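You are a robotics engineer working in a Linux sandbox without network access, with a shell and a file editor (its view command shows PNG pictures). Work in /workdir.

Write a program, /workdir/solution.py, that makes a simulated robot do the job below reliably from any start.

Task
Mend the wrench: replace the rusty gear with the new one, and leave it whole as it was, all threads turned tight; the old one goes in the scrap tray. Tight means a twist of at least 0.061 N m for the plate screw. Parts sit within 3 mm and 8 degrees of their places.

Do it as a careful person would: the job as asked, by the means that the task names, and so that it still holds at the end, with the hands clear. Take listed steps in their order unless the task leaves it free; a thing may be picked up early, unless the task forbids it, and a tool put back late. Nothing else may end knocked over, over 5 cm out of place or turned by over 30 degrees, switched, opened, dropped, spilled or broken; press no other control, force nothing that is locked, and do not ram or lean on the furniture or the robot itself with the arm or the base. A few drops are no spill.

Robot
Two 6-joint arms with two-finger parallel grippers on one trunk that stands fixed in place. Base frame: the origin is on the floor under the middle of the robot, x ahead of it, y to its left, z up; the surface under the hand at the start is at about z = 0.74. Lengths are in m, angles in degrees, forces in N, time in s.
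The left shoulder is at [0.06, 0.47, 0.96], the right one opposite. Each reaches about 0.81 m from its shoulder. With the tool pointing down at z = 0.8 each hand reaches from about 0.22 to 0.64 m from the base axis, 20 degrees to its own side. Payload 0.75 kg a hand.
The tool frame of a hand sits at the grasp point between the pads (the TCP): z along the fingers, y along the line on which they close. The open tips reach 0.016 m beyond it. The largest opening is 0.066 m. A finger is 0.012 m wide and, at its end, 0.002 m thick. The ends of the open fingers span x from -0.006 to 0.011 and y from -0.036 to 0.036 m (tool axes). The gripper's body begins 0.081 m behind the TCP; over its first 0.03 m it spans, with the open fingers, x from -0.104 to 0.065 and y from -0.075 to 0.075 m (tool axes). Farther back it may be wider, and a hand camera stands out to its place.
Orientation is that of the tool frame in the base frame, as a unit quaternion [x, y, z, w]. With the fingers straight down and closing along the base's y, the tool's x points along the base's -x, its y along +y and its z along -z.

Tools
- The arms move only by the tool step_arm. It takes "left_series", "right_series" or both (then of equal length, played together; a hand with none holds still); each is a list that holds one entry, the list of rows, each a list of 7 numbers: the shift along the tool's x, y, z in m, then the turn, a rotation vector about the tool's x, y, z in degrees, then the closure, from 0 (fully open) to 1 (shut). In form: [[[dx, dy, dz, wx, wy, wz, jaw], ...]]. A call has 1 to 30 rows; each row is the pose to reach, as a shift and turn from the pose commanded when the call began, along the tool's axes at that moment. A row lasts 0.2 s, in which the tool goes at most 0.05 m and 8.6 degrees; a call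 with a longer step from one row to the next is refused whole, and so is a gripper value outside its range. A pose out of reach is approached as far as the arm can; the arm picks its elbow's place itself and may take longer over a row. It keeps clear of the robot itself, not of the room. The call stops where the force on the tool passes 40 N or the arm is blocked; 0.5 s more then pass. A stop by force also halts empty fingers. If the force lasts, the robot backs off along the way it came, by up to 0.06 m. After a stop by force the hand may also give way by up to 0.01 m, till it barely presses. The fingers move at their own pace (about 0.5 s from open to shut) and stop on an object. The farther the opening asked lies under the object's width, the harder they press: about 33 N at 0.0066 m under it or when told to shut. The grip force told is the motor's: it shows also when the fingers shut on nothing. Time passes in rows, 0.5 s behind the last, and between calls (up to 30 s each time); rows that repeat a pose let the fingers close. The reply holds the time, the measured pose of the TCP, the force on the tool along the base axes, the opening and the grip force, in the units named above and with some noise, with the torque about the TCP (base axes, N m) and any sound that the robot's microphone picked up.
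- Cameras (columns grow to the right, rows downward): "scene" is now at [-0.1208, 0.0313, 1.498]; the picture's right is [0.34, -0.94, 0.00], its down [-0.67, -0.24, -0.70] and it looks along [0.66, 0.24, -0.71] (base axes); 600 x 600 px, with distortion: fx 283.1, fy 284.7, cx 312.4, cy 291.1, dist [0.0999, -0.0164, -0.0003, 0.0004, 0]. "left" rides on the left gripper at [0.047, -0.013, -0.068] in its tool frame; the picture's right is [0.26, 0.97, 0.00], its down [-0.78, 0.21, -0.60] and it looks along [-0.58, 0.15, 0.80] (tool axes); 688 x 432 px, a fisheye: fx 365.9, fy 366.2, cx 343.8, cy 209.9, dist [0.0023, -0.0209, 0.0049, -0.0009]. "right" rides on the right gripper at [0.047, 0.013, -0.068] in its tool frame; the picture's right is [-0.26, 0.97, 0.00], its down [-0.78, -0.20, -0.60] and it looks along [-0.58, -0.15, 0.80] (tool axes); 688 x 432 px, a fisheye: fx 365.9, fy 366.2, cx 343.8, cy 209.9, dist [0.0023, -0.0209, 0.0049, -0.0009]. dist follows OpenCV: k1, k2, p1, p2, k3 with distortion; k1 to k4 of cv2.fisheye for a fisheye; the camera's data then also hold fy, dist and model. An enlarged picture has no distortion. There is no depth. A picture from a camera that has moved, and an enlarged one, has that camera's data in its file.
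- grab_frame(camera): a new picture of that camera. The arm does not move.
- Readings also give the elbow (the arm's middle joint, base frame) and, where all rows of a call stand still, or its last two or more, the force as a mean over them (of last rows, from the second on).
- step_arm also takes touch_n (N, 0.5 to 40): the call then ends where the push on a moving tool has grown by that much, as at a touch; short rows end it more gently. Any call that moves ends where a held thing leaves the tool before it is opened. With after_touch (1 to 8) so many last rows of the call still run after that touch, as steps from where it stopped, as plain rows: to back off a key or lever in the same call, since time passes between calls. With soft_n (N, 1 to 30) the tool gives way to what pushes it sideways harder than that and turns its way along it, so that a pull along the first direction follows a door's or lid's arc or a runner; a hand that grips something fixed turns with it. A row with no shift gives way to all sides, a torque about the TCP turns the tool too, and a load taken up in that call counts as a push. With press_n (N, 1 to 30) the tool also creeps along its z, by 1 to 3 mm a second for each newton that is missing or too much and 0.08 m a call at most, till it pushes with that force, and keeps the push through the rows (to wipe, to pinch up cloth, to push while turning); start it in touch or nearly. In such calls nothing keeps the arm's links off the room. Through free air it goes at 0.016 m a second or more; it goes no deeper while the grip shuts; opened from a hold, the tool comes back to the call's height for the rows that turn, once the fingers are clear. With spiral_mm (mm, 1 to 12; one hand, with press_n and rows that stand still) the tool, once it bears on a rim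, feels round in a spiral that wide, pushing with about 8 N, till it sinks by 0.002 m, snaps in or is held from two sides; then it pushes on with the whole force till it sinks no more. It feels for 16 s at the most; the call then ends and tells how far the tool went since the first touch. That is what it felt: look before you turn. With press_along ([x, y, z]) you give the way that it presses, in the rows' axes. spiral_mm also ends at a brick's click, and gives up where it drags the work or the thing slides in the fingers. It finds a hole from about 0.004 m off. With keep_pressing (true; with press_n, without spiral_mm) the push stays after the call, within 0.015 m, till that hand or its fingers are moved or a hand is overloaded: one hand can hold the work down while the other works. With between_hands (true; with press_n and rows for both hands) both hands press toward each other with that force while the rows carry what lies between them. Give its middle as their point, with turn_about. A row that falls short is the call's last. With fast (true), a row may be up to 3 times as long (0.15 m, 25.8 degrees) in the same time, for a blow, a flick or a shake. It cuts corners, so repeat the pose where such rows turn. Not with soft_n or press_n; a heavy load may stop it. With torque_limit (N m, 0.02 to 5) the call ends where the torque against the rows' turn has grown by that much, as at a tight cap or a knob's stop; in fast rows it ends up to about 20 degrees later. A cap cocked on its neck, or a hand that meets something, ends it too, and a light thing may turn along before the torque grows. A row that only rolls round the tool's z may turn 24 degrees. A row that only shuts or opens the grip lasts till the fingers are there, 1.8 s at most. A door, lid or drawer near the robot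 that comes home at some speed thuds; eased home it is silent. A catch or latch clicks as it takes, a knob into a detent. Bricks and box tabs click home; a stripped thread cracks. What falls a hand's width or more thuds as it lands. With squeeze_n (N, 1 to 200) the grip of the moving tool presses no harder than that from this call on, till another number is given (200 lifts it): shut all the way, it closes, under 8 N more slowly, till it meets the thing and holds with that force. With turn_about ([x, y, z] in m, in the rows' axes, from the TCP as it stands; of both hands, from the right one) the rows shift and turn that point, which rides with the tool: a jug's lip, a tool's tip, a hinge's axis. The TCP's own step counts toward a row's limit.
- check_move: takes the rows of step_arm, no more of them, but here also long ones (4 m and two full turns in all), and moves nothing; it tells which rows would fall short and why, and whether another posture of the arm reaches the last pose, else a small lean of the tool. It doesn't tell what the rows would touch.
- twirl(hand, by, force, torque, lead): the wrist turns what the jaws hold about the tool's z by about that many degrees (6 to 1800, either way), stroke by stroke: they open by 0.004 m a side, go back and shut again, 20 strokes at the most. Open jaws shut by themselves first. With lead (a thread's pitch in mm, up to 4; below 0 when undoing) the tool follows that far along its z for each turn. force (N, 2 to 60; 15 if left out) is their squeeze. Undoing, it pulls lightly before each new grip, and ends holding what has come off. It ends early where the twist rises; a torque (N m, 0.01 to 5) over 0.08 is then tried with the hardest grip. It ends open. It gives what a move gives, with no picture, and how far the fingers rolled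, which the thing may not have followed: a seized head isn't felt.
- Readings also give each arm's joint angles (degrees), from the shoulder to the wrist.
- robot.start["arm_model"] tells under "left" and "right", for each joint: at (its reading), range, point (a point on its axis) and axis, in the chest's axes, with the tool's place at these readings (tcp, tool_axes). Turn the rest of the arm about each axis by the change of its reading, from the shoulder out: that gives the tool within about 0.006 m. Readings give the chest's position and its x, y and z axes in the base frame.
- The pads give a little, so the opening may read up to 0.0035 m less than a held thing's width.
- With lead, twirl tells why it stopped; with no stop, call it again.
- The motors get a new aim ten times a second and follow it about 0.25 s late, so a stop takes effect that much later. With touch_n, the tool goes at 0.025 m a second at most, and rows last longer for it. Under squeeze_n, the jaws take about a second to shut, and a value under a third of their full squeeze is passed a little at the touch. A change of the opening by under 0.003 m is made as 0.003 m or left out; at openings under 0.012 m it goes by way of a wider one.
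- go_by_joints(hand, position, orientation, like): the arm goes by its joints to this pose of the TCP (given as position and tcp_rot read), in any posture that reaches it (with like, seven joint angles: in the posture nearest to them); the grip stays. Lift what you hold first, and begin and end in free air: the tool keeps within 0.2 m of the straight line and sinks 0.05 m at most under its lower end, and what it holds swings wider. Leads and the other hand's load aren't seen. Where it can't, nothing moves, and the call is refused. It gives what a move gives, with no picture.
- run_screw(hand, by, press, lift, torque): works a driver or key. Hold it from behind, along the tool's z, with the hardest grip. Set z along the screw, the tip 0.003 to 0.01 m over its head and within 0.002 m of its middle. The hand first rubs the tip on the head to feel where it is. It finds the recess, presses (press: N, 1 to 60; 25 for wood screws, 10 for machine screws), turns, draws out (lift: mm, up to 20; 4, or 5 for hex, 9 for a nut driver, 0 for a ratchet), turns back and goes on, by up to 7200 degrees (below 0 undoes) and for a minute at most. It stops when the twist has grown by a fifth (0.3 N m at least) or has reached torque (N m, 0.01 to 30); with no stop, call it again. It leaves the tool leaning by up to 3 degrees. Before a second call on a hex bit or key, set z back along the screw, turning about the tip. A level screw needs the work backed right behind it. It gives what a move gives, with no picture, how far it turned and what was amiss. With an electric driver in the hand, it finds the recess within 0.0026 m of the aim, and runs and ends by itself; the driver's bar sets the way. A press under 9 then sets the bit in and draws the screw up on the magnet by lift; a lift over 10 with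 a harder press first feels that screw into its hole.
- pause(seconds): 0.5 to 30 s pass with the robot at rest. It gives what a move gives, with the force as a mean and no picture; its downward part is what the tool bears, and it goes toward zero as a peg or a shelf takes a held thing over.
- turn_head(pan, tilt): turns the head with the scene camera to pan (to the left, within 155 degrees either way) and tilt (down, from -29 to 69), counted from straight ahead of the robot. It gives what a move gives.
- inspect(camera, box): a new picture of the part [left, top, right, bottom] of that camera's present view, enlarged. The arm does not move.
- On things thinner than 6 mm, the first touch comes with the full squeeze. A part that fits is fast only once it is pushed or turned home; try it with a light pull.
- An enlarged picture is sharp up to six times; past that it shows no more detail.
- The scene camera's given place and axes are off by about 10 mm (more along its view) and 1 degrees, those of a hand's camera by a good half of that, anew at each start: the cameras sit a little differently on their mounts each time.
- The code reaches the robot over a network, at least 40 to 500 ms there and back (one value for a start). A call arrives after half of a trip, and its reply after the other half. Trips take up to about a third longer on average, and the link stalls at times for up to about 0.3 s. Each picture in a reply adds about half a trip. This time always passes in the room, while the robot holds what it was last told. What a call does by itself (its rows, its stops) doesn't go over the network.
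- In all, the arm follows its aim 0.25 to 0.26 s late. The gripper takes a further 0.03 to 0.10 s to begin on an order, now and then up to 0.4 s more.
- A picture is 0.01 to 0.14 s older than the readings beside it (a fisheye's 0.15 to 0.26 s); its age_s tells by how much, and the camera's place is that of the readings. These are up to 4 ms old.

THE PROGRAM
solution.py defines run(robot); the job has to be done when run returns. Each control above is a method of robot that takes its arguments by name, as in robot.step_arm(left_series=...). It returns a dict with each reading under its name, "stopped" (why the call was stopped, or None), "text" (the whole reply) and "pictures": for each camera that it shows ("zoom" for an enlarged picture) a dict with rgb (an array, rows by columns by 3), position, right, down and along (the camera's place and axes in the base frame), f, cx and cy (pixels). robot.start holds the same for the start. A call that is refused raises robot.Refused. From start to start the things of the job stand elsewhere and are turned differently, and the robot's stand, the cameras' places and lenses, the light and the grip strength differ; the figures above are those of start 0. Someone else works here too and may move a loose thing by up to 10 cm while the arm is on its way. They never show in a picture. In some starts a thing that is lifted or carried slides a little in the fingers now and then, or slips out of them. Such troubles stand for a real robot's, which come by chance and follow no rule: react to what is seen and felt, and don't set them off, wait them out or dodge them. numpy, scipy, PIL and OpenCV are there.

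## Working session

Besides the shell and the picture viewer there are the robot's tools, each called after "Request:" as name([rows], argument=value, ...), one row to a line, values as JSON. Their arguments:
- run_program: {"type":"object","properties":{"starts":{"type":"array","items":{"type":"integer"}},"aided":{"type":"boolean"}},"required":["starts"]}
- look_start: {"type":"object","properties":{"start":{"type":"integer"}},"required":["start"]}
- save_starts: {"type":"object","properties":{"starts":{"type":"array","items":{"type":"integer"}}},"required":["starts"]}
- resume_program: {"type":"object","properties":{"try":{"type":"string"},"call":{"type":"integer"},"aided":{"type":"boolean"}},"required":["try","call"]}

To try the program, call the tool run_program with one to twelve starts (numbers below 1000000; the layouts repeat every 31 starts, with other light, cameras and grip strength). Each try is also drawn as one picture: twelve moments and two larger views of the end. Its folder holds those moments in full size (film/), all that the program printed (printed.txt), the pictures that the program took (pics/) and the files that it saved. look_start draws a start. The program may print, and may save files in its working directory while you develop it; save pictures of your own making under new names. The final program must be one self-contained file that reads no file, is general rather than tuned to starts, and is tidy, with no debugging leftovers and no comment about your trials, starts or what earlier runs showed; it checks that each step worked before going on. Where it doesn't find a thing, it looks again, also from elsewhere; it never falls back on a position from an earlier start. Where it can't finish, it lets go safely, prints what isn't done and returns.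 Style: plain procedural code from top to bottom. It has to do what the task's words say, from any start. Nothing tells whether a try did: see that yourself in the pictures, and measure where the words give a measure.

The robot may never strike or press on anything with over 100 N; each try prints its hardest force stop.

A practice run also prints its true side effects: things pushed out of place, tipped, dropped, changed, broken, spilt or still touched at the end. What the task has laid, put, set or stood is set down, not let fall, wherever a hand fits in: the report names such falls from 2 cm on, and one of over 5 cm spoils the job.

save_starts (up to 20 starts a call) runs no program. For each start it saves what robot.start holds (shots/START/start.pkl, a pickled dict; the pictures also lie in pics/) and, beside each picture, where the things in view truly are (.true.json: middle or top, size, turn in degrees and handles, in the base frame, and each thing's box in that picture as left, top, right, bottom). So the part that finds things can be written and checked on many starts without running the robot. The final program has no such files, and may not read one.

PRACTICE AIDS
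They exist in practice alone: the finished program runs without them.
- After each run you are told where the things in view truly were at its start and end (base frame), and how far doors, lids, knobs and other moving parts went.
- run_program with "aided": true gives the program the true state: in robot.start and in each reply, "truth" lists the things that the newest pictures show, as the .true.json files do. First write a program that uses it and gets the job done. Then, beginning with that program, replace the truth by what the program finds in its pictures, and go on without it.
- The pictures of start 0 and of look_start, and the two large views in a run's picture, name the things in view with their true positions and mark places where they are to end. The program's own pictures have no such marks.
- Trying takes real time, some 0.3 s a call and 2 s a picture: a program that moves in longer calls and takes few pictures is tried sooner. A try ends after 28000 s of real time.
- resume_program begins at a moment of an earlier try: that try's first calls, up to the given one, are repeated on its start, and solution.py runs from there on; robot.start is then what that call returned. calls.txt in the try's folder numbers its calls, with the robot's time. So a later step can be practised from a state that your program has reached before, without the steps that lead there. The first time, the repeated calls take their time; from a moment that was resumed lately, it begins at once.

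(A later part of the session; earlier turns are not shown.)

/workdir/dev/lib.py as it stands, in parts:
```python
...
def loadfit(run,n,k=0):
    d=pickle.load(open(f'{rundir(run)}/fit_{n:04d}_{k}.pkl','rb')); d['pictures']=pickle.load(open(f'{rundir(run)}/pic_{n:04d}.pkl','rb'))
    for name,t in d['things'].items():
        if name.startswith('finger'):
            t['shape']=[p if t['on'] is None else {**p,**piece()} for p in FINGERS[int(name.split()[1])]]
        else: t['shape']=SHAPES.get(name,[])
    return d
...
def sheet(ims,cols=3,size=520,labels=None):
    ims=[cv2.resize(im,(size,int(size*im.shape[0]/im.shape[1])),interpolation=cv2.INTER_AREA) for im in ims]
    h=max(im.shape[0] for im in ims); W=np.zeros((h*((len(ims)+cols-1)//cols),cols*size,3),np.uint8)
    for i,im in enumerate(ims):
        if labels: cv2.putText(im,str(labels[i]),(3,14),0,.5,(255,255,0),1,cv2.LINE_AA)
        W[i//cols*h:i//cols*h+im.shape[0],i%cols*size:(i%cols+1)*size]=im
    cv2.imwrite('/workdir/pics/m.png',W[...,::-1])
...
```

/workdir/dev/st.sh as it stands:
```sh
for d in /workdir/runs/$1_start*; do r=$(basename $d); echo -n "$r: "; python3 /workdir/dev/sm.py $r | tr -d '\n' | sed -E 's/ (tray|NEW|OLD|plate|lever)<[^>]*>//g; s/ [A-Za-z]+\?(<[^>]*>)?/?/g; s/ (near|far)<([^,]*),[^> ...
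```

```bash
cd /workdir; sh dev/st.sh 042 | cut -c1-900; cat dev/sm.py; cat dev/lg.sh
```

```text
042_start70:  | [26](lever) POPh | [84](plate) 4.0 3.8uuuuuuuuuuuuuuuuuuuuuuu 8.9 8.9h | [352](OLD)h | [406](NEW) [446]seat(NEW)h | [482](plate) [507]seat(plate)h | 11 8.8 [545]stand_up(near) 11 8.8 [567]stand_up(near) 10 8.8 [588]stand_up(near) 8.8 8.8 [610](near)dddddddddXddSdX T10 T11 [777](far)ddddddddddXdX T9 T11 3.7 3.7 | [942](lever) [967]seat(lever)h F20 SNAP F21 |
042_start71:  | [26](lever) POPh | [83](plate) 3.9 3.9uuuuuuuuuuuuuuuuuuuuuuuu 8.7 9.0??????????h | [417](OLD)h | [475](NEW) [517]seat(NEW)h | [550](plate) [576]seat(plate)h | 10 10 [621]stand_up(near) 8.8 10 [646]stand_up(far) 8.8??? [677]Traceback (most recent call last):
042_start72:  | [26](lever) POPh | [88](plate) 4.0 4.0uuuuuuuuuuuuuuuuuuuuuu 9.0 8.9h | [372](OLD)h | [429](NEW) !h [479](NEW) [519]seat(NEW)h | [558](plate) [588]seat(plate)h | 10 9.8 [626]stand_up(near) 11 9.9 [646]stand_up(near) 11 9.8 [669]stand_up(near) 8.9 9.8 [693]stand_up(far) 9.0 8.9 [716](near)dddddddddddXdX T9 T15 [887](far)ddddddddddXdddd T9 T14 4.0 4.0 | [1100](lever) [1133]seat(lever)h F20 SNAP F22 |
042_start73:  | [26](lever) POPh | [82](plate) 4.1 3.8uuuuuuuuuuuuuuuuuuuuuuu 9.1 9.0h | [371](OLD)h | [429](NEW) [476]seat(NEW)h | [512](plate) [538]seat(plate)h | 8.9 8.8 [580](near)dddXdddddXddXdX T15 T12 [745](far)ddddddddddXdX T13 T10 4.1 4.1 | [924](lever) [948]seat(lever)h SNAP |
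042_start74:  | [26](lever) POPh | [92](plate) 4.0 3.9uuuuuuuuuuuuuuuuuuuuuuu 9.0 9.0 STOP[slip] [358](plate)??????????????????????????????????h | [486](OLD)h | [541](NEW) [587]seat(NEW)h | [619](plate) [644]seat(plate)h | 8.1 8.6 [686](near)ddddddddddXdS T4 T11 T17 [882](far)dddddddddXdX T13 T16 4.2 3.9 | [1042](lever) [1067]seat(lever)h SNAP |
042_start75:  | [26](lever) POPh | [84](plate) 4.0 3.9uuuuuuuuuuuuuuuuuuuuuuu 8.6 8.6 STOP[slip] [363](plate)?????? !hh [426](plate)h | [468](OLD)h | [525](NEW) [574]seat(NEW)h | [613](plate) [638]seat(plate)h |? 8.0?? [696]Traceback (most recent call last):
042_start76:  | [26](lever) POPh | [81](plate) 3.9 3.9uuuuuuuuuuuuuuuuuuuuuuuu 8.8 8.9h | [373](OLD)h | [431](NEW) [468]seat(NEW)h | [501](plate) [526]seat(plate)h | 9.0 10 [570]stand_up(far) 8.9 8.9 [595](near)dddXddddddXdS T15 T19 [752](far)dXdddddddXddXdX T17 T11 3.8 3.9 | [945](lever) [971]seat(lever)h SNAP |
042_start77:  | [26](lever)? POPh | [90](plate) 3.9 3.8uuuuuuuuuuuuuuuuuuuuuuuu 8.8 8.7 STOP[slip] [369](plate)?????????????????????????????????????????????????????????????????????????? [663]Traceback (most recent call last):
042_start78:  | [26](lever) POPh | [86](plate) 4.2 4.0uuuuuuuuuuuuuuuuuuuuuu 8.6 8.8h | [349](OLD)h | [404](NEW) [437]seat(NEW)hh | [470](plate) [496]seat(plate)h | 8.9 8.9 [543](near)ddddddXddddXdX T13 T10 [714](far)dddddddddXdX T12 T18 4.0 4.1 | [876](lever) [900]seat(lever)h F20 SNAP F24 |
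042_start79:  | [26](lever) POPh | [89](plate) 4.1 4.0uuuuuuuuuuuuuuuuuuuuuu 8.7 8.8h | [368](OLD)h | [423](NEW) [459]seat(NEW)h | [499](plate) [524]seat(plate)h | 8.9 8.9 [566](near)ddddddddXddXddSdX T10 T15 [749](far)ddddddddddXdX T9 T14 3.8 3.9 | [921](lever) [948]seat(lever)h F20 SNAP F22 |
042_start80:  | [26](lever) POPh | [83](plate) 3.9 3.8uuuuuuuuuuuuuuuuuuuuuuuu 8.9 8.9h | [360](OLD)h | [415](NEW) [454]seat(NEW)h | [493](plate) [517]seat(plate)h | 10 8.8 [560]stand_up(near) 8.9 8.8 [582](near)dddXddXdddddSdX T9 T5 T4 [777](far)ddddddXddddXdX T12 T12 4.1 3.9 [959](near)dddXdS T8 4.4 4.3 | [1038](lever) [1065]seat(lever)h SNAP |
042_start81:  | [26](lever) POPh | [82](plate) 4.1 4.0uuuuuuuuuuuuuuuuuuuuuu 9.0 8.9h | [355](OLD)h | [409](NEW) [448]seat(NEW)h | [487](plate) [513]seat(plate)h | 9.1 9.1 [552](near)ddddddddddSdddXdX T8 T10 [744](far)dddddddddXdS T11 T8 4.0 4.0 | [916](lever) [945]seat(lever)h SNAP |
import sys,re
# compact story of a run: sm.py run [from to]
L=open(f'/workdir/runs/{sys.argv[1]}/log.txt',errors='ignore').read().split('\n')
lo,hi=(int(sys.argv[2]),int(sys.argv[3])) if len(sys.argv)>3 else (0,1e9)
out='';fmax=0
def nums(s,k): return ','.join('%.0f'%float(x) if abs(float(x))>9.9 else '%.1f'%float(x) for x in [s.split()[i] for i in k])
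for l in L:
    m=re.match(r'\[(\d+)\] (.*)',l)
    if not m or not lo<=int(m[1])<=hi: continue
    n,t=m[1],m[2].replace(' screw','').replace('new gear','NEW').replace('rusty gear','OLD')
    f=re.search(r' F \[(.*?)\]',t)
    if f and float(f[1].split(',')[2])>14: out+=' F%.0f'%float(f[1].split(',')[2])
    if t.startswith('====='): out+=' =%s t%s\n'%(t.split()[1],t.split()[3])
    elif re.match(r'>> (take|park|scrap|seat|stand_up|drive_home|pull_off|find_ball|release)',t): out+=' [%s]%s(%s)'%(n,t.split()[1],''.join(t.split()[2:3]))
    elif t.startswith('>> stroke'): out+={'-1':'u','1':'d','-255':'u','255':'d','80':'t'}[t.split()[3]]
    elif t.startswith('<< stroke'): out+='X' if 'False' in t else ''
    elif t.startswith('<< twist_borne'): out+=' T%.0f'%(100*float(t.split()[2]))
    elif t.startswith('identify') and 'pawl' not in t:
        q=re.search(r'\[([^\]]*)\] (\d+)%/(\d+)$',t); out+=' %s%s'%(t.split()[1],'' if 'True' in t else '?')+('<%s;%s%%>'%(nums(q[1],(2,3,4) if t.split()[1] in('near','far') else (0,1,2,3,4,5) if int(t.split()[3])>20 else (0,1)),q[2]) if q else '')
    elif ' on hand ' in t: out+=' hand<%s>'%nums(re.search(r'\[([^\]]*)\]',t)[1],(0,2,3,4))
    elif re.match(r'<< (set_down|seat|scrap|draw_off|sits|take) False',t): out+=' !'+t.split()[1]
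    elif 'STOP' in t and 'torque' not in t and 'right hand' not in t: out+=' STOP[%s]'%('slip' if 'held thing' in t else t[30:90])
    elif 'heard' in t: out+=' '+re.search(r'heard: ([^\']*)',t)[1].upper()
    elif re.match('SLIP|LANDED|Traceback',t): out+=' [%s]'%n+t[:90]
print(out.replace(' u. ',' u').replace('u. u','uu'))
awk -v a=$2 -v b=$3 '{n=substr($1,2)+0} n>=a && n<=b' /workdir/runs/$1/log.txt | grep -a -v -E "body on None|>> (stance|patches|socket|grips)|<< patches" | sed -E 's/lag \[[^]]*\] //; s/ T \[[^]]*\]//; s/ sd \[.*//; s/cam \[[^]]*\]//; s/ +/ /g; s/ t [0-9.]+//; s/array//g; s/np.float64//g' | cut -c1-${4:-150}
```

```bash
cd /workdir; python3 dev/sm.py 042_start71 330 679 | cut -c1-2500; echo; sh dev/lg.sh 042_start71 576 679 170 | cut -c1-170 | head -120
```

```text
 near<8.7,2.1,3.5;62%> far<9.0,-0.4,0.8;71%> tray<75,215;94%> NEW?<-113,25;5%> NEW?<-45,43;12%> NEW?<-137,22;5%> NEW?<-137,25;6%> NEW?<-0.5,0.4,6.0,0.0,0.0,-30;0%> NEW?<-130,26;5%> NEW?<-133,54;22%> NEW?<-173,75;4%> NEW?<-144,67;5%> NEW?<-0.6,0.2,6.0,0.0,0.0,-30;0%> NEW<-90,-20;91%> [403]park(plate) hand<-2.4,-22,0.3,0.3> [414]release(plate) =plate t705.8
 [417]take(OLD) tray<75,215;89%> NEW<-90,-20;92%> [444]scrap(OLD) hand<-1.4,-55,-0.4,-0.8> [467]release(OLD) =rusty t777.2
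 [475]take(NEW) tray<76,215;99%> NEW<-90,-20;91%> [487]find_ball(NEW) [517]seat(NEW) hand<-1.9,-54,0.1,-0.1> [542]release(NEW) =gear t874.6
 [550]take(plate) tray<76,215;93%> plate<-80,148;84%> [576]seat(plate) hand<-2.6,-21,-0.0,0.1> [604]release(plate) =covered t955.0
 near<10,3.8,-28;77%> far<10,5.0,-31;72%> [621]stand_up(near) near<8.8,-3.5,2.2;65%> far<10,19,-23;55%> [646]stand_up(far) near<8.8,-0.8,0.4;66%> far?<10,14,-19;23%> far?<4.2,3.0,-2.9;22%> far?<10,0.7,19;25%> [677]Traceback (most recent call last):

[576] steer miss [-0. 0.4 -1.6] tool [-80.08 145.61 44.5 -0.32 -0.38 -90.3 ] F [4.57, -3.61, -6.41] w 0.0343 33.7
[576] << draw_off True
[576] << take True
[576] >> seat plate 
[577] follow miss [-0. -0.2 -1.2] tool [-79.97 145.77 52.85 -0.16 -0.07 -90.3 ] F [-0.6, 0.3, -6.6] w 0.0343 33.0
[578] follow miss [-1.4 1.3 2.7] tool [ 0.61 -3.54 88.53 0.08 -0.26 -90. ] F [-8.2, 9.5, -1.0] w 0.0343 33.3
[581] fit 0.1s board 97%/270 body 95%/99 plate 91%/386 near screw 71%/119 far screw 76%/109
[581] plate on hand [ -2.56 0.03 -21.43 -0.04 0.12 89.92]
[581] near screw on plate [-10.9 -50.68 4. 0. 0. 0. ]
[581] far screw on plate [ 13.05 -50.55 4. 0. 0. 0. ]
[582] steer miss [-0.8 2. -4.9] tool [ 0.35 -4.06 84.34 0.39 0.24 -89.9 ] F [-6.23, 7.32, 0.21] w 0.0343 32.8
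[583] steer miss [-0.3 1. -3.1] tool [ -0.12 -3.17 82.45 0.71 0.41 -89.9 ] F [-2.11, 3.18, 0.98] w 0.0343 32.7
[584] steer miss [ 0.5 -0.2 0.9] tool [ -0.86 -2.12 78.51 0.97 0.55 -90. ] F [-2.98, 4.31, 0.41] w 0.0343 32.6
[585] steer miss [ 0. 0.1 -28.8] tool [ -0.45 -2.4 78.19 0.87 0.39 -90. ] F [2.16, -2.37, 0.53] w 0.0343 33.4
[586] steer miss [ 0.6 -0.4 -2.4] tool [ -1.13 -1.83 73.76 0.67 0.21 -90. ] F [2.76, -2.64, 1.61] w 0.0343 33.3
[587] steer miss [-0.3 0.4 -0.1] tool [ -0.23 -2.52 71.5 0.47 0.08 -89.7 ] F [-0.67, 1.07, 1.26] w 0.0343 33.2
[588] steer miss [ 0.7 0.4 -7.9] tool [ -1.21 -2.46 66.32 0.39 0.15 -89.7 ] F [0.49, -0.82, 1.78] w 0.0343 32.7
[589] steer miss [ 0.4 0.5 -5. ] tool [ -0.98 -2.56 63.42 0.32 0.09 -89.7 ] F [0.19, -0.65, 1.94] w 0.0343 32.8
[590] steer miss [ 0.5 0.4 -2.4] tool [ -1.08 -2.37 60.81 0.21 0.09 -89.6 ] F [0.61, -1.59, 2.08] w 0.0343 32.6
[591] steer miss [ 0.4 -0.6 0.4] tool [ -0.89 -1.44 57.97 0.43 0.23 -89.6 ] F [-2.96, 2.62, 1.09] w 0.0343 32.8
[592] steer miss [ 0.4 -0.6 -8.6] tool [ -0.89 -1.44 57.97 0.43 0.23 -89.6 ] F [-2.78, 2.08, 1.48] w 0.0343 32.9
[593] steer miss [ 0.4 -0.6 -8.6] tool [ -0.89 -1.44 57.97 0.43 0.23 -89.6 ] F [-2.62, 2.06, 1.24] w 0.0343 33.5
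[594] steer miss [ 0.4 -0.6 -8.6] tool [ -0.89 -1.44 57.97 0.43 0.23 -89.6 ] F [-2.6, 2.06, 1.15] w 0.0343 33.1
[595] steer miss [ 0.1 -0.5 -7.4] tool [ -0.68 -1.59 56.82 0.29 0.07 -89.9 ] F [0.81, -1.8, 0.93] w 0.0343 32.9
[596] steer miss [-0.7 0.3 -6.5] tool [ 0.06 -2.19 54.97 0.01 -0.21 -89.9 ] F [-0.05, -0.06, 2.06] w 0.0343 33.2
[597] steer miss [-0.7 0.2 -2.9] tool [ -0.02 -2.15 51.35 -0.06 -0.28 -89.9 ] F [0.57, -0.62, 1.6] w 0.0343 32.6
[598] steer miss [-0.5 0.2 -0.9] tool [ -0.14 -2.11 49.38 0. -0.21 -89.9 ] F [-1.85, 1.77, 2.5] w 0.0343 32.5
[599] steer miss [-0.8 0.5 -0.8] tool [ 0.07 -2.4 49.27 -0.07 -0.28 -89.9 ] F [-0.3, 0.93, 3.94] w 0.0343 33.3
[600] steer miss [-0.9 0.5 -0.6] tool [ 0.18 -2.39 49.06 -0.06 -0.34 -89.9 ] F [3.09, -2.67, 7.49] w 0.0343 33.2
[601] steer miss [-0.7 0.4 0.3] tool [ 0.04 -2.28 49.17 -0.04 -0.26 -89.9 ] F [-5.89, 6.44, 4.51] w 0.0343 33.3
[602] steer miss [-0.7 0.5 0.3] tool [ 0.04 -2.37 49.17 -0.05 -0.26 -89.9 ] F [-2.54, 2.97, 4.21] w 0.0343 33.0
[603] steer miss [-0.7 0.5 0.3] tool [ 0.04 -2.37 49.17 -0.05 -0.26 -89.9 ] F [0.74, -0.19, 3.84] w 0.0343 32.9
[604] steer miss [-0.7 0.5 0.3] tool [ 0.04 -2.37 49.17 -0.05 -0.26 -89.9 ] F [1.22, -0.98, 3.69] w 0.0343 33.0
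[604] >> release plate body 
[605] relax tool [ -0.05 -2.51 49.4 -0.12 -0.19 -89.8 ] F [-4.7, 5.0, -2.9] w 0.0343 33.0
[606] set_jaws tool [ -0.04 -2.85 49.57 -0.22 -0.16 -89.8 ] F [-2.54, 3.02, -1.75] w 0.0463 0.1
[607] steer miss [-0.2 0.5 0.2] tool [ 0.16 -3.29 57.33 -0.4 -0.29 -89.7 ] F [0.56, -0.78, -5.1] w 0.0463 0.1
[608] steer miss [ 0. 0.4 -1.8] tool [ -0.11 -3.23 59.35 -0.37 -0.25 -89.7 ] F [0.28, -0.71, -4.81] w 0.0463 0.1
[608] >> sits plate 
[609] follow miss [-2.2 2.7 -3.9] tool [ 2.11 -5.92 89.95 -0.54 -0.33 -89.7 ] F [0.1, -1.5, -5.0] w 0.0463 0.0
[610] follow miss [-2.6 4.2 -7.3] tool [-13.09 -15.6 117.32 -0.81 -0.5 -0.1 ] F [0.0, 0.5, -5.2] w 0.066 0.1
[613] fit 0.2s board 96%/301 body 80%/151 pawl 84%/94 plate 85%/364 near screw 19%/111 far screw 22%/108 new gear 79%/187
[613] plate on body [ 0.61 -0.69 28. 0. 0. 0.21]
[613] << sits True
[613] << seat True
[613] ===== covered slack [ 0.01 -1.25 0.29 0.67 -0.8 -0.19]
[613] CHECKPOINT covered
[613] >> inspect_screws 
[614] follow miss [-3.4 3.5 -3.3] tool [-11.7 -48.32 92.73 -0.65 -0.47 0.2 ] F [-7.9, 11.3, 0.3] w 0.066 0.1
[617] fit 0.1s board 95%/168 body 66%/106 pawl 85%/118 plate 88%/286 near screw 11%/124 far screw 20%/125 new gear 65%/35
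[617] plate on body [ 0.72 -0.66 28. 0. 0. -0.02]
[618] follow miss [ 0.2 3.9 -1.6] tool [ -0.26 -63.81 89.61 -0.46 -0.28 89.8 ] F [-3.2, 3.1, 0.7] w 0.066 0.1
[621] fit 0.2s board 93%/269 body 93%/180 pawl 40%/113 plate 85%/337 near screw 21%/123 far screw 10%/125 new gear 85%/49
[621] plate on body [ 0.42 -0.47 28. 0. 0. -0.35]
[621] identify pawl True 3 guesses 0.2s [1 2 0] [93. 92. 89.] [ -0.16 -29.25 0. 0. 0. 0.01] 95%/169
[621] identify near screw True 50 guesses 4.8s [33 17 16 34] [62. 23. -5. -6.] [-16.23 -50.26 10.14 3.77 -27.53 0.98] 77%/166
[621] identify far screw True 50 guesses 5.6s [33 17 34 18] [53. 37. 8. 1.] [ 7.89 -50.8 10.28 5. -30.89 1.55] 72%/161
[621] >> stand_up near screw 
[623] follow miss [-3.2 0.1 -0.1] tool [ -9.13 -51.37 86.11 -0.41 -0.43 -85.7 ] F [9.6, -13.6, -3.1] w 0.026 0.0
[624] follow miss [-0.5 1.1 1.4] tool [-11.68 -52.37 72.91 -0.46 -0.23 -85.6 ] F [-1.1, 1.6, 2.5] w 0.026 0.1
[625] steer miss [ -0.5 1.1 -17.9] tool [-11.68 -52.37 72.91 -0.46 -0.23 -85.6 ] F [-1.03, 2.4, 2.26] w 0.026 0.1
[626] steer miss [ -0.5 1.1 -17.9] tool [-11.68 -52.37 72.91 -0.46 -0.23 -85.6 ] F [-1.18, 2.78, 2.32] w 0.026 0.0
[627] steer miss [ -0.5 0.5 -17.8] tool [-11.68 -51.77 72.82 -0.3 -0.23 -85.6 ] F [-1.97, 3.37, 2.16] w 0.026 0.1
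[628] steer miss [-0.7 0.4 -9.9] tool [-11.47 -51.77 64.86 -0.08 -0.16 -85.6 ] F [-0.32, 1.32, 2.52] w 0.026 0.1
[629] steer miss [ 1.4 -0.9 -2.8] tool [-13.41 -50.62 57.79 0.38 0.46 -85.5 ] F [-4.34, 5.83, 2.28] w 0.026 0.1
[630] steer miss [ 1.3 0. -0.7] tool [-13.39 -51.48 55.68 0.37 0.31 -85.6 ] F [-5.54, 7.72, 2.5] w 0.026 0.1
[631] steer miss [ 1.7 -0.5 0.1] tool [-13.77 -51. 54.88 0.47 0.4 -85.6 ] F [-6.26, 8.75, 2.19] w 0.026 0.1
[632] steer miss [ 1.6 -0.2 0. ] tool [-13.64 -51.34 54.95 0.51 0.28 -85.7 ] F [-6.12, 8.17, 2.92] w 0.0259 0.2
[633] steer miss [1.4 0. 0. ] tool [-13.54 -51.53 54.95 0.49 0.27 -85.7 ] F [-8.6, 10.56, 2.57] w 0.0259 0.1
[634] steer miss [ 1.5 -0.1 0. ] tool [-13.56 -51.41 54.95 0.49 0.26 -85.7 ] F [-7.58, 8.99, 2.38] w 0.0259 0.1
[635] steer miss [ 1.5 -0.1 0. ] tool [-13.56 -51.41 54.95 0.49 0.26 -85.7 ] F [-8.26, 10.38, 2.56] w 0.0259 0.0
[636] set_jaws tool [-13.26 -51.09 54.38 0.58 0.21 -85.7 ] F [-6.9, 9.03, 2.2] w 0.0069 33.0
[637] set_jaws tool [-11.83 -53.11 54.28 0.05 -0.22 -85.8 ] F [-0.38, 0.63, 2.04] w 0.0159 0.1
[637] >> inspect_screws 
[638] follow miss [-2.5 2.2 -0.7] tool [ -9.39 -55.22 86.67 -0.17 -0.56 -85.8 ] F [0.4, -1.4, -4.8] w 0.0159 0.1
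[639] follow miss [0.2 1.5 0.2] tool [-15.21 -46.44 89.95 -0.39 -0.12 0.1 ] F [5.5, -8.0, -2.1] w 0.066 0.0
[642] fit 0.1s board 92%/175 body 81%/110 pawl 86%/114 plate 88%/287 near screw 29%/114 far screw 17%/108 new gear 59%/42
[642] plate on body [ 0.41 -0.49 28. 0. 0. -0.37]
[643] follow miss [-3.1 0.2 -1.8] tool [ 2.95 -60.1 89.78 -0.21 -0.49 90.1 ] F [-3.3, 3.3, 0.5] w 0.066 0.1
[646] fit 0.1s board 93%/269 body 97%/174 pawl 89%/115 plate 84%/320 near screw 21%/159 far screw 27%/155 new gear 84%/50
[646] plate on body [ 0.37 -0.44 28. 0. 0. -0.35]
[646] identify pawl True 3 guesses 0.2s [1 0 2] [88. 88. 84.] [ -0.18 -29.15 0. 0. 0. -0.2 ] 92%/167
[646] identify near screw True 50 guesses 5.1s [6 7 2 5] [41. 39. 39. 37.] [-12.21 -49.97 8.8 -3.48 2.18 0.3 ] 65%/158
[646] identify far screw True 50 guesses 5.5s [34 18 9 19] [ 25. 11. -3. -11.] [ 7.89 -52.46 10.05 18.63 -23.27 0.41] 55%/159
[646] >> stand_up far screw 
[648] follow miss [-2.3 1. 0.6] tool [ 14.99 -51.92 85.43 -0.07 -0.3 -57.6 ] F [1.6, -2.5, 0.5] w 0.0281 0.0
[649] follow miss [-2. 1.4 0.2] tool [ 14.67 -52.23 73.9 -0.36 -0.43 -57.7 ] F [-1.1, -1.1, 3.3] w 0.0281 0.1
[650] steer miss [ 1.1 -1.7 -17.4] tool [ 11.77 -49.36 72.37 0.43 0.33 -57.7 ] F [-3.74, 3.86, 1.54] w 0.0281 0.2
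[651] steer miss [ -0.1 -0.6 -17.4] tool [ 12.89 -50.35 72.41 0.15 0.01 -57.7 ] F [-0.62, 0.41, 2.47] w 0.0281 0.2
[652] steer miss [-0.4 -0.4 -8.6] tool [ 13.2 -50.57 63.63 0.15 0.01 -57.7 ] F [0.39, -1.44, 2.55] w 0.0281 0.1
[653] steer miss [ 0.3 -0.7 -3.8] tool [ 12.58 -50.36 58.79 0.27 0.3 -57.7 ] F [-5.39, 5.84, 1.94] w 0.0281 0.0
[654] steer miss [ 0.3 -0.2 -2. ] tool [ 12.59 -50.82 56.95 0.22 0.27 -57.7 ] F [-5.04, 5.45, 2.32] w 0.0281 0.0
[655] steer miss [-0.6 0.8 -1.3] tool [ 13.39 -51.76 56.29 -0.04 -0.02 -57.7 ] F [-0.22, -0.74, 2.74] w 0.0281 0.1
[656] steer miss [0.1 0. 0.9] tool [ 12.74 -51. 54.13 0.04 0.05 -57.7 ] F [0.82, -1.97, 2.52] w 0.0281 0.0
[657] set_jaws tool [ 12.57 -48.7 52.71 0.54 0.38 -57.6 ] F [-5.22, 5.99, 1.93] w 0.0 25.4
[658] set_jaws tool [ 11.82 -48.84 51.93 0.51 0.6 -57.5 ] F [-5.73, 6.08, 1.41] w 0.0159 0.0
[658] >> inspect_screws 
[659] follow miss [-2.7 2.6 -3.1] tool [ 14.41 -51.33 89.11 0.15 0.15 -57.6 ] F [0.0, -1.3, -4.8] w 0.0159 0.0
[660] follow miss [-0.4 -0.5 -0.4] tool [-14.77 -44.34 90.97 -0.56 -0.54 -0.2 ] F [10.1, -12.4, -2.5] w 0.066 0.0
[663] fit 0.2s board 94%/174 body 90%/121 pawl 86%/115 plate 87%/286 near screw 42%/135 far screw 17%/121 new gear 64%/50
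[663] plate on body [-0.16 -0.07 28. 0. 0. -1.27]
[664] follow miss [ 0.9 2.9 -5.7] tool [ -0.95 -62.82 93.67 -0.39 -0.23 89.8 ] F [-10.1, 11.0, 0.3] w 0.066 0.0
[667] fit 0.1s board 94%/272 body 96%/158 pawl 95%/108 plate 88%/326 near screw 26%/123 far screw 9%/135 new gear 89%/47
[667] plate on body [-0.27 -0.02 28. 0. 0. -0.99]
[667] identify pawl True 3 guesses 0.2s [0 2 1] [88. 87. 86.] [ -0.21 -29.21 0. 0. 0. -0.36] 94%/161
[667] identify near screw True 50 guesses 5.6s [2 5 4 6] [41. 39. 33. 32.] [-10.98 -50.4 8.85 -0.82 0.4 -0.48] 66%/156
[667] identify far screw False 50 guesses 4.7s [18 10 19 9] [-26. -29. -29. -34.] [ 9.63 -52. 10.3 13.84 -19.01 -0. ] 23%/155
[669] follow miss [-0.9 0.8 -3.2] tool [ 15.58 -43.1 92.56 -0.24 -0.3 -170.3 ] F [8.1, -11.6, -1.8] w 0.066 0.1
[672] fit 0.1s board 95%/150 body 91%/105 pawl 89%/126 plate 87%/275 near screw 69%/130 far screw 3%/157 new gear 83%/31
[672] plate on body [-0.19 -0.06 28. 0. 0. -1.18]
[672] identify pawl True 3 guesses 0.2s [0 1 2] [135. 135. 133.] [ -0.15 -29.21 0. 0. 0. -0.45] 94%/249
[672] identify far screw False 50 guesses 4.6s [ 0 5 10 21] [-29. -30. -35. -35.] [ 10.72 -49.6 4.24 2.96 -2.93 0.16] 22%/159
[674] follow miss [-0.6 1.4 -3.6] tool [-10. -56.87 91.63 -0.52 -0.09 45.4 ] F [10.7, -12.4, -0.9] w 0.066 0.1
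[677] fit 0.1s board 88%/134 body 91%/146 pawl 82%/123 plate 80%/273 near screw 56%/123 far screw 26%/111 new gear 87%/54
[677] plate on body [-0.24 -0.07 28. 0. 0. -1.05]
[677] identify pawl True 3 guesses 0.2s [1 0 2] [176. 173. 171.] [ -0.12 -29.14 0. 0. 0. -0.23] 91%/341
[677] identify far screw False 50 guesses 5.1s [12 0 1 13] [-25. -28. -29. -31.] [ 13.2 -50.34 10.24 0.68 18.67 -0.14] 25%/171
[677] Traceback (most recent call last):
[678] truth ratchet pawl (-0 -29 6) y0 t0; gear (-0 1 6) y0 t0; plate (-1 -18 28) y-1 t0; plate screw (-12 -50 25) y174 t0; plate screw (81 -102 -3) y-17 t80; lever (-69 
```

```bash
cd /workdir; cat dev/lib.py; cat dev/devkit.py; ls runs/042_start71 | head -30; ls runs/042_start71/pics | tail -30
```

```text
import sys,pickle,json,time,glob
for f in sorted(glob.glob('/workdir/src/*.py')): exec(compile(open(f).read(),f,'exec'))
import os; os.chdir('/tmp'); exec(open('/workdir/dev/devkit.py').read()); os.chdir('/workdir')
sys.path.insert(0,'/workdir/dev')
from geo import save,tile,dots,loadpic
np.set_printoptions(precision=2, suppress=True, linewidth=200)
def log(*a): print(*a)
DEV.verbose=False
DEV.keep=False
def oldfit(run,n): return pickle.load(open(glob.glob(f'/workdir/runs/{run}*/fit_{n:04d}.pkl')[0],'rb'))
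def rect(pic,cam,pose,z,x0,x1,y0,y1,res=.1,step=5):
    P=grid(x0*MM,x1*MM,y0*MM,y1*MM,z*MM,res*MM)
    uv=project(pic,carry(inverse(cam)@pose,P)).astype(np.float32)
    im=cv2.remap((255*(pic['rgb']/255.)**.6).astype(np.uint8),uv,None,cv2.INTER_CUBIC)
    for x in range(int(np.ceil(x0/step))*step,int(x1),step):
        for y in range(int(np.ceil(y0/step))*step,int(y1),step):
            dots(im,[np.array([(y-y0)/res,(x-x0)/res])],(255,255,0) if x==0 or y%25==0 else (0,255,0),1)
    return im

def rundir(run): return glob.glob(f'/workdir/runs/{run}' if '_' in run else f'/workdir/runs/{run}_*')[0]
def loadfit(run,n,k=0):
    d=pickle.load(open(f'{rundir(run)}/fit_{n:04d}_{k}.pkl','rb')); d['pictures']=pickle.load(open(f'{rundir(run)}/pic_{n:04d}.pkl','rb'))
    for name,t in d['things'].items():
        if name.startswith('finger'):
            t['shape']=[p if t['on'] is None else {**p,**piece()} for p in FINGERS[int(name.split()[1])]]
        else: t['shape']=SHAPES.get(name,[])
    return d
def loadcp(run,name):
    n,d=pickle.load(open(f'{rundir(run)}/cp_{name}.pkl','rb')); vars(cell).update(d)
def sheet(ims,cols=3,size=520,labels=None):
    ims=[cv2.resize(im,(size,int(size*im.shape[0]/im.shape[1])),interpolation=cv2.INTER_AREA) for im in ims]
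    h=max(im.shape[0] for im in ims); W=np.zeros((h*((len(ims)+cols-1)//cols),cols*size,3),np.uint8)
    for i,im in enumerate(ims):
        if labels: cv2.putText(im,str(labels[i]),(3,14),0,.5,(255,255,0),1,cv2.LINE_AA)
        W[i//cols*h:i//cols*h+im.shape[0],i%cols*size:(i%cols+1)*size]=im
    cv2.imwrite('/workdir/pics/m.png',W[...,::-1])
def loadview(run,n):
    d=loadfit(run,n); P=fitted(d['things'],d['result'])
    return [{**p,'eye':P['camera'],'fingers':[(bare(FINGERS[s]),P[f'finger {s}']) for s in (-1,1)]} for p in d['pictures']]
def draw(view,name):
    th={n:{**t,'shape':bare(t['shape'])} for n,t in known_things({}).items() if name not in (n,t['on'])}; th['camera']=thing([],None,view['eye'])
    for i,(s,p) in enumerate(view['fingers']): th[i]=thing(s,None,p)
    th[name]=thing(shape_of(name,place_of(name)),*cell.places[name])
    return overlay(view,th,th)


# ================================================================ development only
import pickle, builtins, time, os
np.set_printoptions(precision=2, suppress=True, linewidth=220)
_f = open('log.txt', 'w')
U6 = np.repeat([MM, DEG], 3)
DEV = SimpleNamespace(limit=1500, stops=0, quiet=False, calls=0, n=0, verbose=True, truth=None, keep=True, last=-1, rec=[])
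def log(*a): builtins.print('[%d]' % DEV.calls, *a, file=_f, flush=True)
def p6(T, ref=None): return (gap(T, frame() if ref is None else ref) / U6).round(2)
def t6(T):
    P = T @ DOWN; yaw = np.arctan2(P[1, 0], P[0, 0]) / DEG
    return np.r_[p6(P @ yawed(-yaw))[:5], round(yaw, 1)]
def _dots(im, uv, col, r=.8):
    for u in uv:
        if np.all(np.abs(u) < 5000): cv2.circle(im, (int(u[0]*16), int(u[1]*16)), int(r*16), col, -1, cv2.LINE_AA, 4)
def fitted(things, res):
    T = {n: {**t, 'pose': res[n]['pose']} for n, t in things.items()}
    return poses_after(T, {n: np.zeros((6, 1)) for n in T}, np.zeros(1))[0]
def overlay(pic, things, res):
    im = (255*(pic['rgb']/255.)**.7).astype(np.uint8)
    poses = fitted(things, res)
    bl = [(t['shape'], poses[n]) for n, t in things.items()]
    for n, t in things.items():
        s = samples_in_view(pic, poses['camera'], t['shape'], poses[n], bl)
        if s:
            o, st = edge_candidates(pic['rgb'].astype(np.float32), s['pixels'], s['normals'], s['look'], 5)
            ok = (st*np.exp(-.5*o**2)).max(1) > .2
            _dots(im, s['pixels'][ok], (0, 255, 0)); _dots(im, s['pixels'][~ok], (255, 0, 255))
    return im
_fit = fit
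def fit(pictures, things):
    t0 = time.process_time(); result = _fit(pictures, things); t0 = time.process_time() - t0
    if not DEV.verbose or DEV.quiet: return result
    cam, prior = result['camera']['pose'], things['camera']['pose']
    at = frame([0, 0, .12])
    log('fit %.1fs' % t0, 'cam', p6(cam @ at, prior @ at), ' '.join('%s %d%%/%d' % (n, 100*r['share'], r['shown']) for n, r in result.items() if r['shown']))
    for n, t in things.items():
        if t['doubt'].any() and n != 'camera' and result[n]['shown']:
            P = result[n]['pose']
            log('    ', n, 'on', t['on'], p6(DOWN @ P if t['on'] == 'hand' else P), 'sd', np.sqrt(np.diag(result[n]['doubt'])) / U6)
    if DEV.keep:
        DEV.n = DEV.n + 1 if DEV.last == DEV.calls else 0; DEV.last = DEV.calls
        if DEV.n == 0: pickle.dump(pictures, open('pic_%04d.pkl' % DEV.calls, 'wb'))
        pickle.dump(dict(result=result, things={n: {k: v for k, v in t.items() if k != 'shape'} for n, t in things.items()}), open('fit_%04d_%d.pkl' % (DEV.calls, DEV.n), 'wb'))
    return result
def _logged(f):
    def g(*a, **k):
        r = f(*a, **k); state(f.__name__ + (' miss %s' % (miss(a[0] if f.__name__ == 'steer' else a[0][-1])[:3] / MM).round(1) if f.__name__ in ('steer', 'follow') else '')); return r
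    return g
steer, follow, roll, set_jaws, relax = map(_logged, (steer, follow, roll, set_jaws, relax))
_identify = identify
def identify(name, on, guesses, doubt, views=None):
    DEV.quiet = True; t0 = time.process_time(); R = []
    global fit
    f0 = fit
    def f(p, t):
        r = f0(p, t); R.append(r[name]); return r
    fit = f
    try: ok = _identify(name, on, guesses, doubt, views)
    finally: fit = f0; DEV.quiet = False
    sc = np.array([r['shown'] * (r['share'] - .4) for r in R]); o = np.argsort(-sc)[:4]
    log('identify', name, ok, len(R), 'guesses %.1fs' % (time.process_time() - t0), o, sc[o].round(), *([p6(R[o[0]]['pose']), '%d%%/%d' % (100 * R[o[0]]['share'], R[o[0]]['shown'])] if R else []))
    return ok
def _traced(f):
    def g(*a, **k):
        log('>>', f.__name__, *[x if isinstance(x, (str, int, float)) else getattr(x, '__name__', '') for x in a], k or ''); r = f(*a, **k)
        if r is not None: log('<<', f.__name__, [p6(x)[[0, 1, 5]] for x in r] if f.__name__ == 'patches' else [(t6(g['tool']).round(), round(g['size'] / MM), g['fault']) for g in r[:3]] if f.__name__ == 'grips_for' else p6(r) if f.__name__ == 'stance' else r)
        return r
    return g
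for _n in 'pull_off undo_screws take find find_ball set_down seat park scrap draw_off release stroke stand_up drive_home inspect_screws ball_contrasts patches make_out sits grips_for stance socket_contrast twist_borne'.split():
    if _n in globals(): globals()[_n] = _traced(globals()[_n])
class Abort(Exception): pass
class Spy:
    def __init__(self, robot): self.r = robot; self.start = robot.start; self.Refused = robot.Refused
    def __getattr__(self, name):
        def f(**kw):
            if name == 'step_arm' and (DEV.calls > DEV.limit or DEV.stops > 3): raise Abort('guard')
            r = getattr(self.r, name)(**kw); DEV.calls += 1
            if 'force on the tool passed' in str(r.get('stopped')): DEV.stops += 1
            if 'right_series' in kw: log('right', t6(inverse(board_pose()) @ frame(r['right_position'], Rotation.from_quat(r['right_tcp_rot']).as_matrix())) if hasattr(cell, 'errors') else '', r.get('right_mean force', r['right_contact_force']), r['right_joint angles'])
            if r.get('truth'): DEV.truth = r['truth']
            extra = [l for l in r['text'].split('\n') if l and not l.startswith(('t:', 'left_', 'right_', 'chest', 'head pan', 'stops so far', 'stopped in', 'left joints allow', 'right joints allow'))]
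            if 'left_position' in r and (r['stopped'] or extra): log(name, 'STOP' if r['stopped'] else '', r['stopped'], extra)
            return r
        return f
def state(tag=''):
    r = cell.reading; q = read_angles()
    DEV.rec.append((DEV.calls, tag.split()[0] if tag else '', q, angles_for(cell.arms['left'], cell.command['left'], q) - q, r.get('left_mean force', r['left_contact_force']), r['left_wrist_torque'], r['stopped'], held()))
    if len(DEV.rec) % 10 == 0: pickle.dump(DEV.rec, open('rec.pkl', 'wb'))
    log(tag, 't', r['t'], 'tool', t6(tool_pose()), 'lag', (angles_for(cell.arms['left'], cell.command['left'], q) - q) / DEG, 'F', r.get('left_mean force', r['left_contact_force']), 'T', r['left_wrist_torque'], 'w', r['left_width'], r['left_finger_force'])
def checkpoint(name):
    d = {k: v for k, v in vars(cell).items() if k not in ('robot', 'reading', 'pictures', 'views', 'overview')}
    d['reading'] = {k: v for k, v in cell.reading.items() if k != 'pictures'}
    pickle.dump((DEV.calls, d), open('cp_%s.pkl' % name, 'wb')); log('CHECKPOINT', name)
def restore(robot):
    robot = Spy(robot); blob = BLOBS[min(BLOBS, key=lambda t: abs(t - robot.start['t']))]
    import base64, zlib
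    DEV.calls, d = pickle.loads(zlib.decompress(base64.b64decode(blob))); cell.heard = set(); vars(cell).update(d); cell.robot = robot
def truth(names=None, cam='scene'):
    r = cell.robot.grab_frame(camera=cam); T = r.get('truth')
    if isinstance(T, dict): T = T.get('things', T)
    for t in T or []:
        if t['name'] == 'blue work board': DEV.x0 = t['centre'][0] - .035
    log('   truth', '; '.join('%s (%.0f %.0f %.0f) y%.0f t%.0f' % (t['name'].replace('ratchet cover ', '').replace('red reversing ', ''), (t['centre'][0] - getattr(DEV, 'x0', 0)) / MM, (t['centre'][1] - .088) / MM, (t['foot_top_z'][0] - .752) / MM, (t['yaw'] + 270) % 360 - 180, t['tilt'])
        for t in T or [] if 'centre' in t and not any(n in t['name'] for n in ('board', 'leaflet', 'hex')) and (names is None or any(n in t['name'] for n in names))))
def snap(point=None, radius=.03):
    p = cell.robot.grab_frame(camera='left')['pictures']['left']
    if point is not None: enlarged('left', p, camera_model(read_angles())[0], point, radius)
calls.txt
cp_covered.pkl
cp_gear.pkl
cp_lever.pkl
cp_plate.pkl
cp_rusty.pkl
cp_survey.pkl
film
film.png
fit_0005_0.pkl
fit_0007_0.pkl
fit_0010_0.pkl
fit_0014_0.pkl
fit_0018_0.pkl
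fit_0022_0.pkl
fit_0026_0.pkl
fit_0030_0.pkl
fit_0034_0.pkl
fit_0039_0.pkl
fit_0074_0.pkl
fit_0088_0.pkl
fit_0092_0.pkl
fit_0339_0.pkl
fit_0343_0.pkl
fit_0347_0.pkl
fit_0351_0.pkl
fit_0355_0.pkl
fit_0359_0.pkl
fit_0364_0.pkl
fit_0368_0.pkl
679_zoom.json
679_zoom.png
700_left.json
700_left.png
701_zoom.json
701_zoom.png
704_left.json
704_left.png
705_zoom.json
705_zoom.png
721_left.json
721_left.png
722_zoom.json
722_zoom.png
725_left.json
725_left.png
726_zoom.json
726_zoom.png
731_left.json
731_left.png
732_zoom.json
732_zoom.png
736_left.json
736_left.png
737_zoom.json
737_zoom.png
738_scene.json
738_scene.png
739_left.json
739_left.png
```

```bash
cd /workdir; cat > dev/t70.py <<'E'
exec(open('/workdir/dev/lib.py').read())
ims=[];L=[]
for n in (617,621,642,646,663,667):
    d=loadfit('042_start71',n); ims.append((255*(d['pictures'][1]['rgb']/255.)**.7).astype(np.uint8)); L.append(n)
sheet(ims,3,520,L)
E
python3 dev/t70.py
```

```text
(no output)
```

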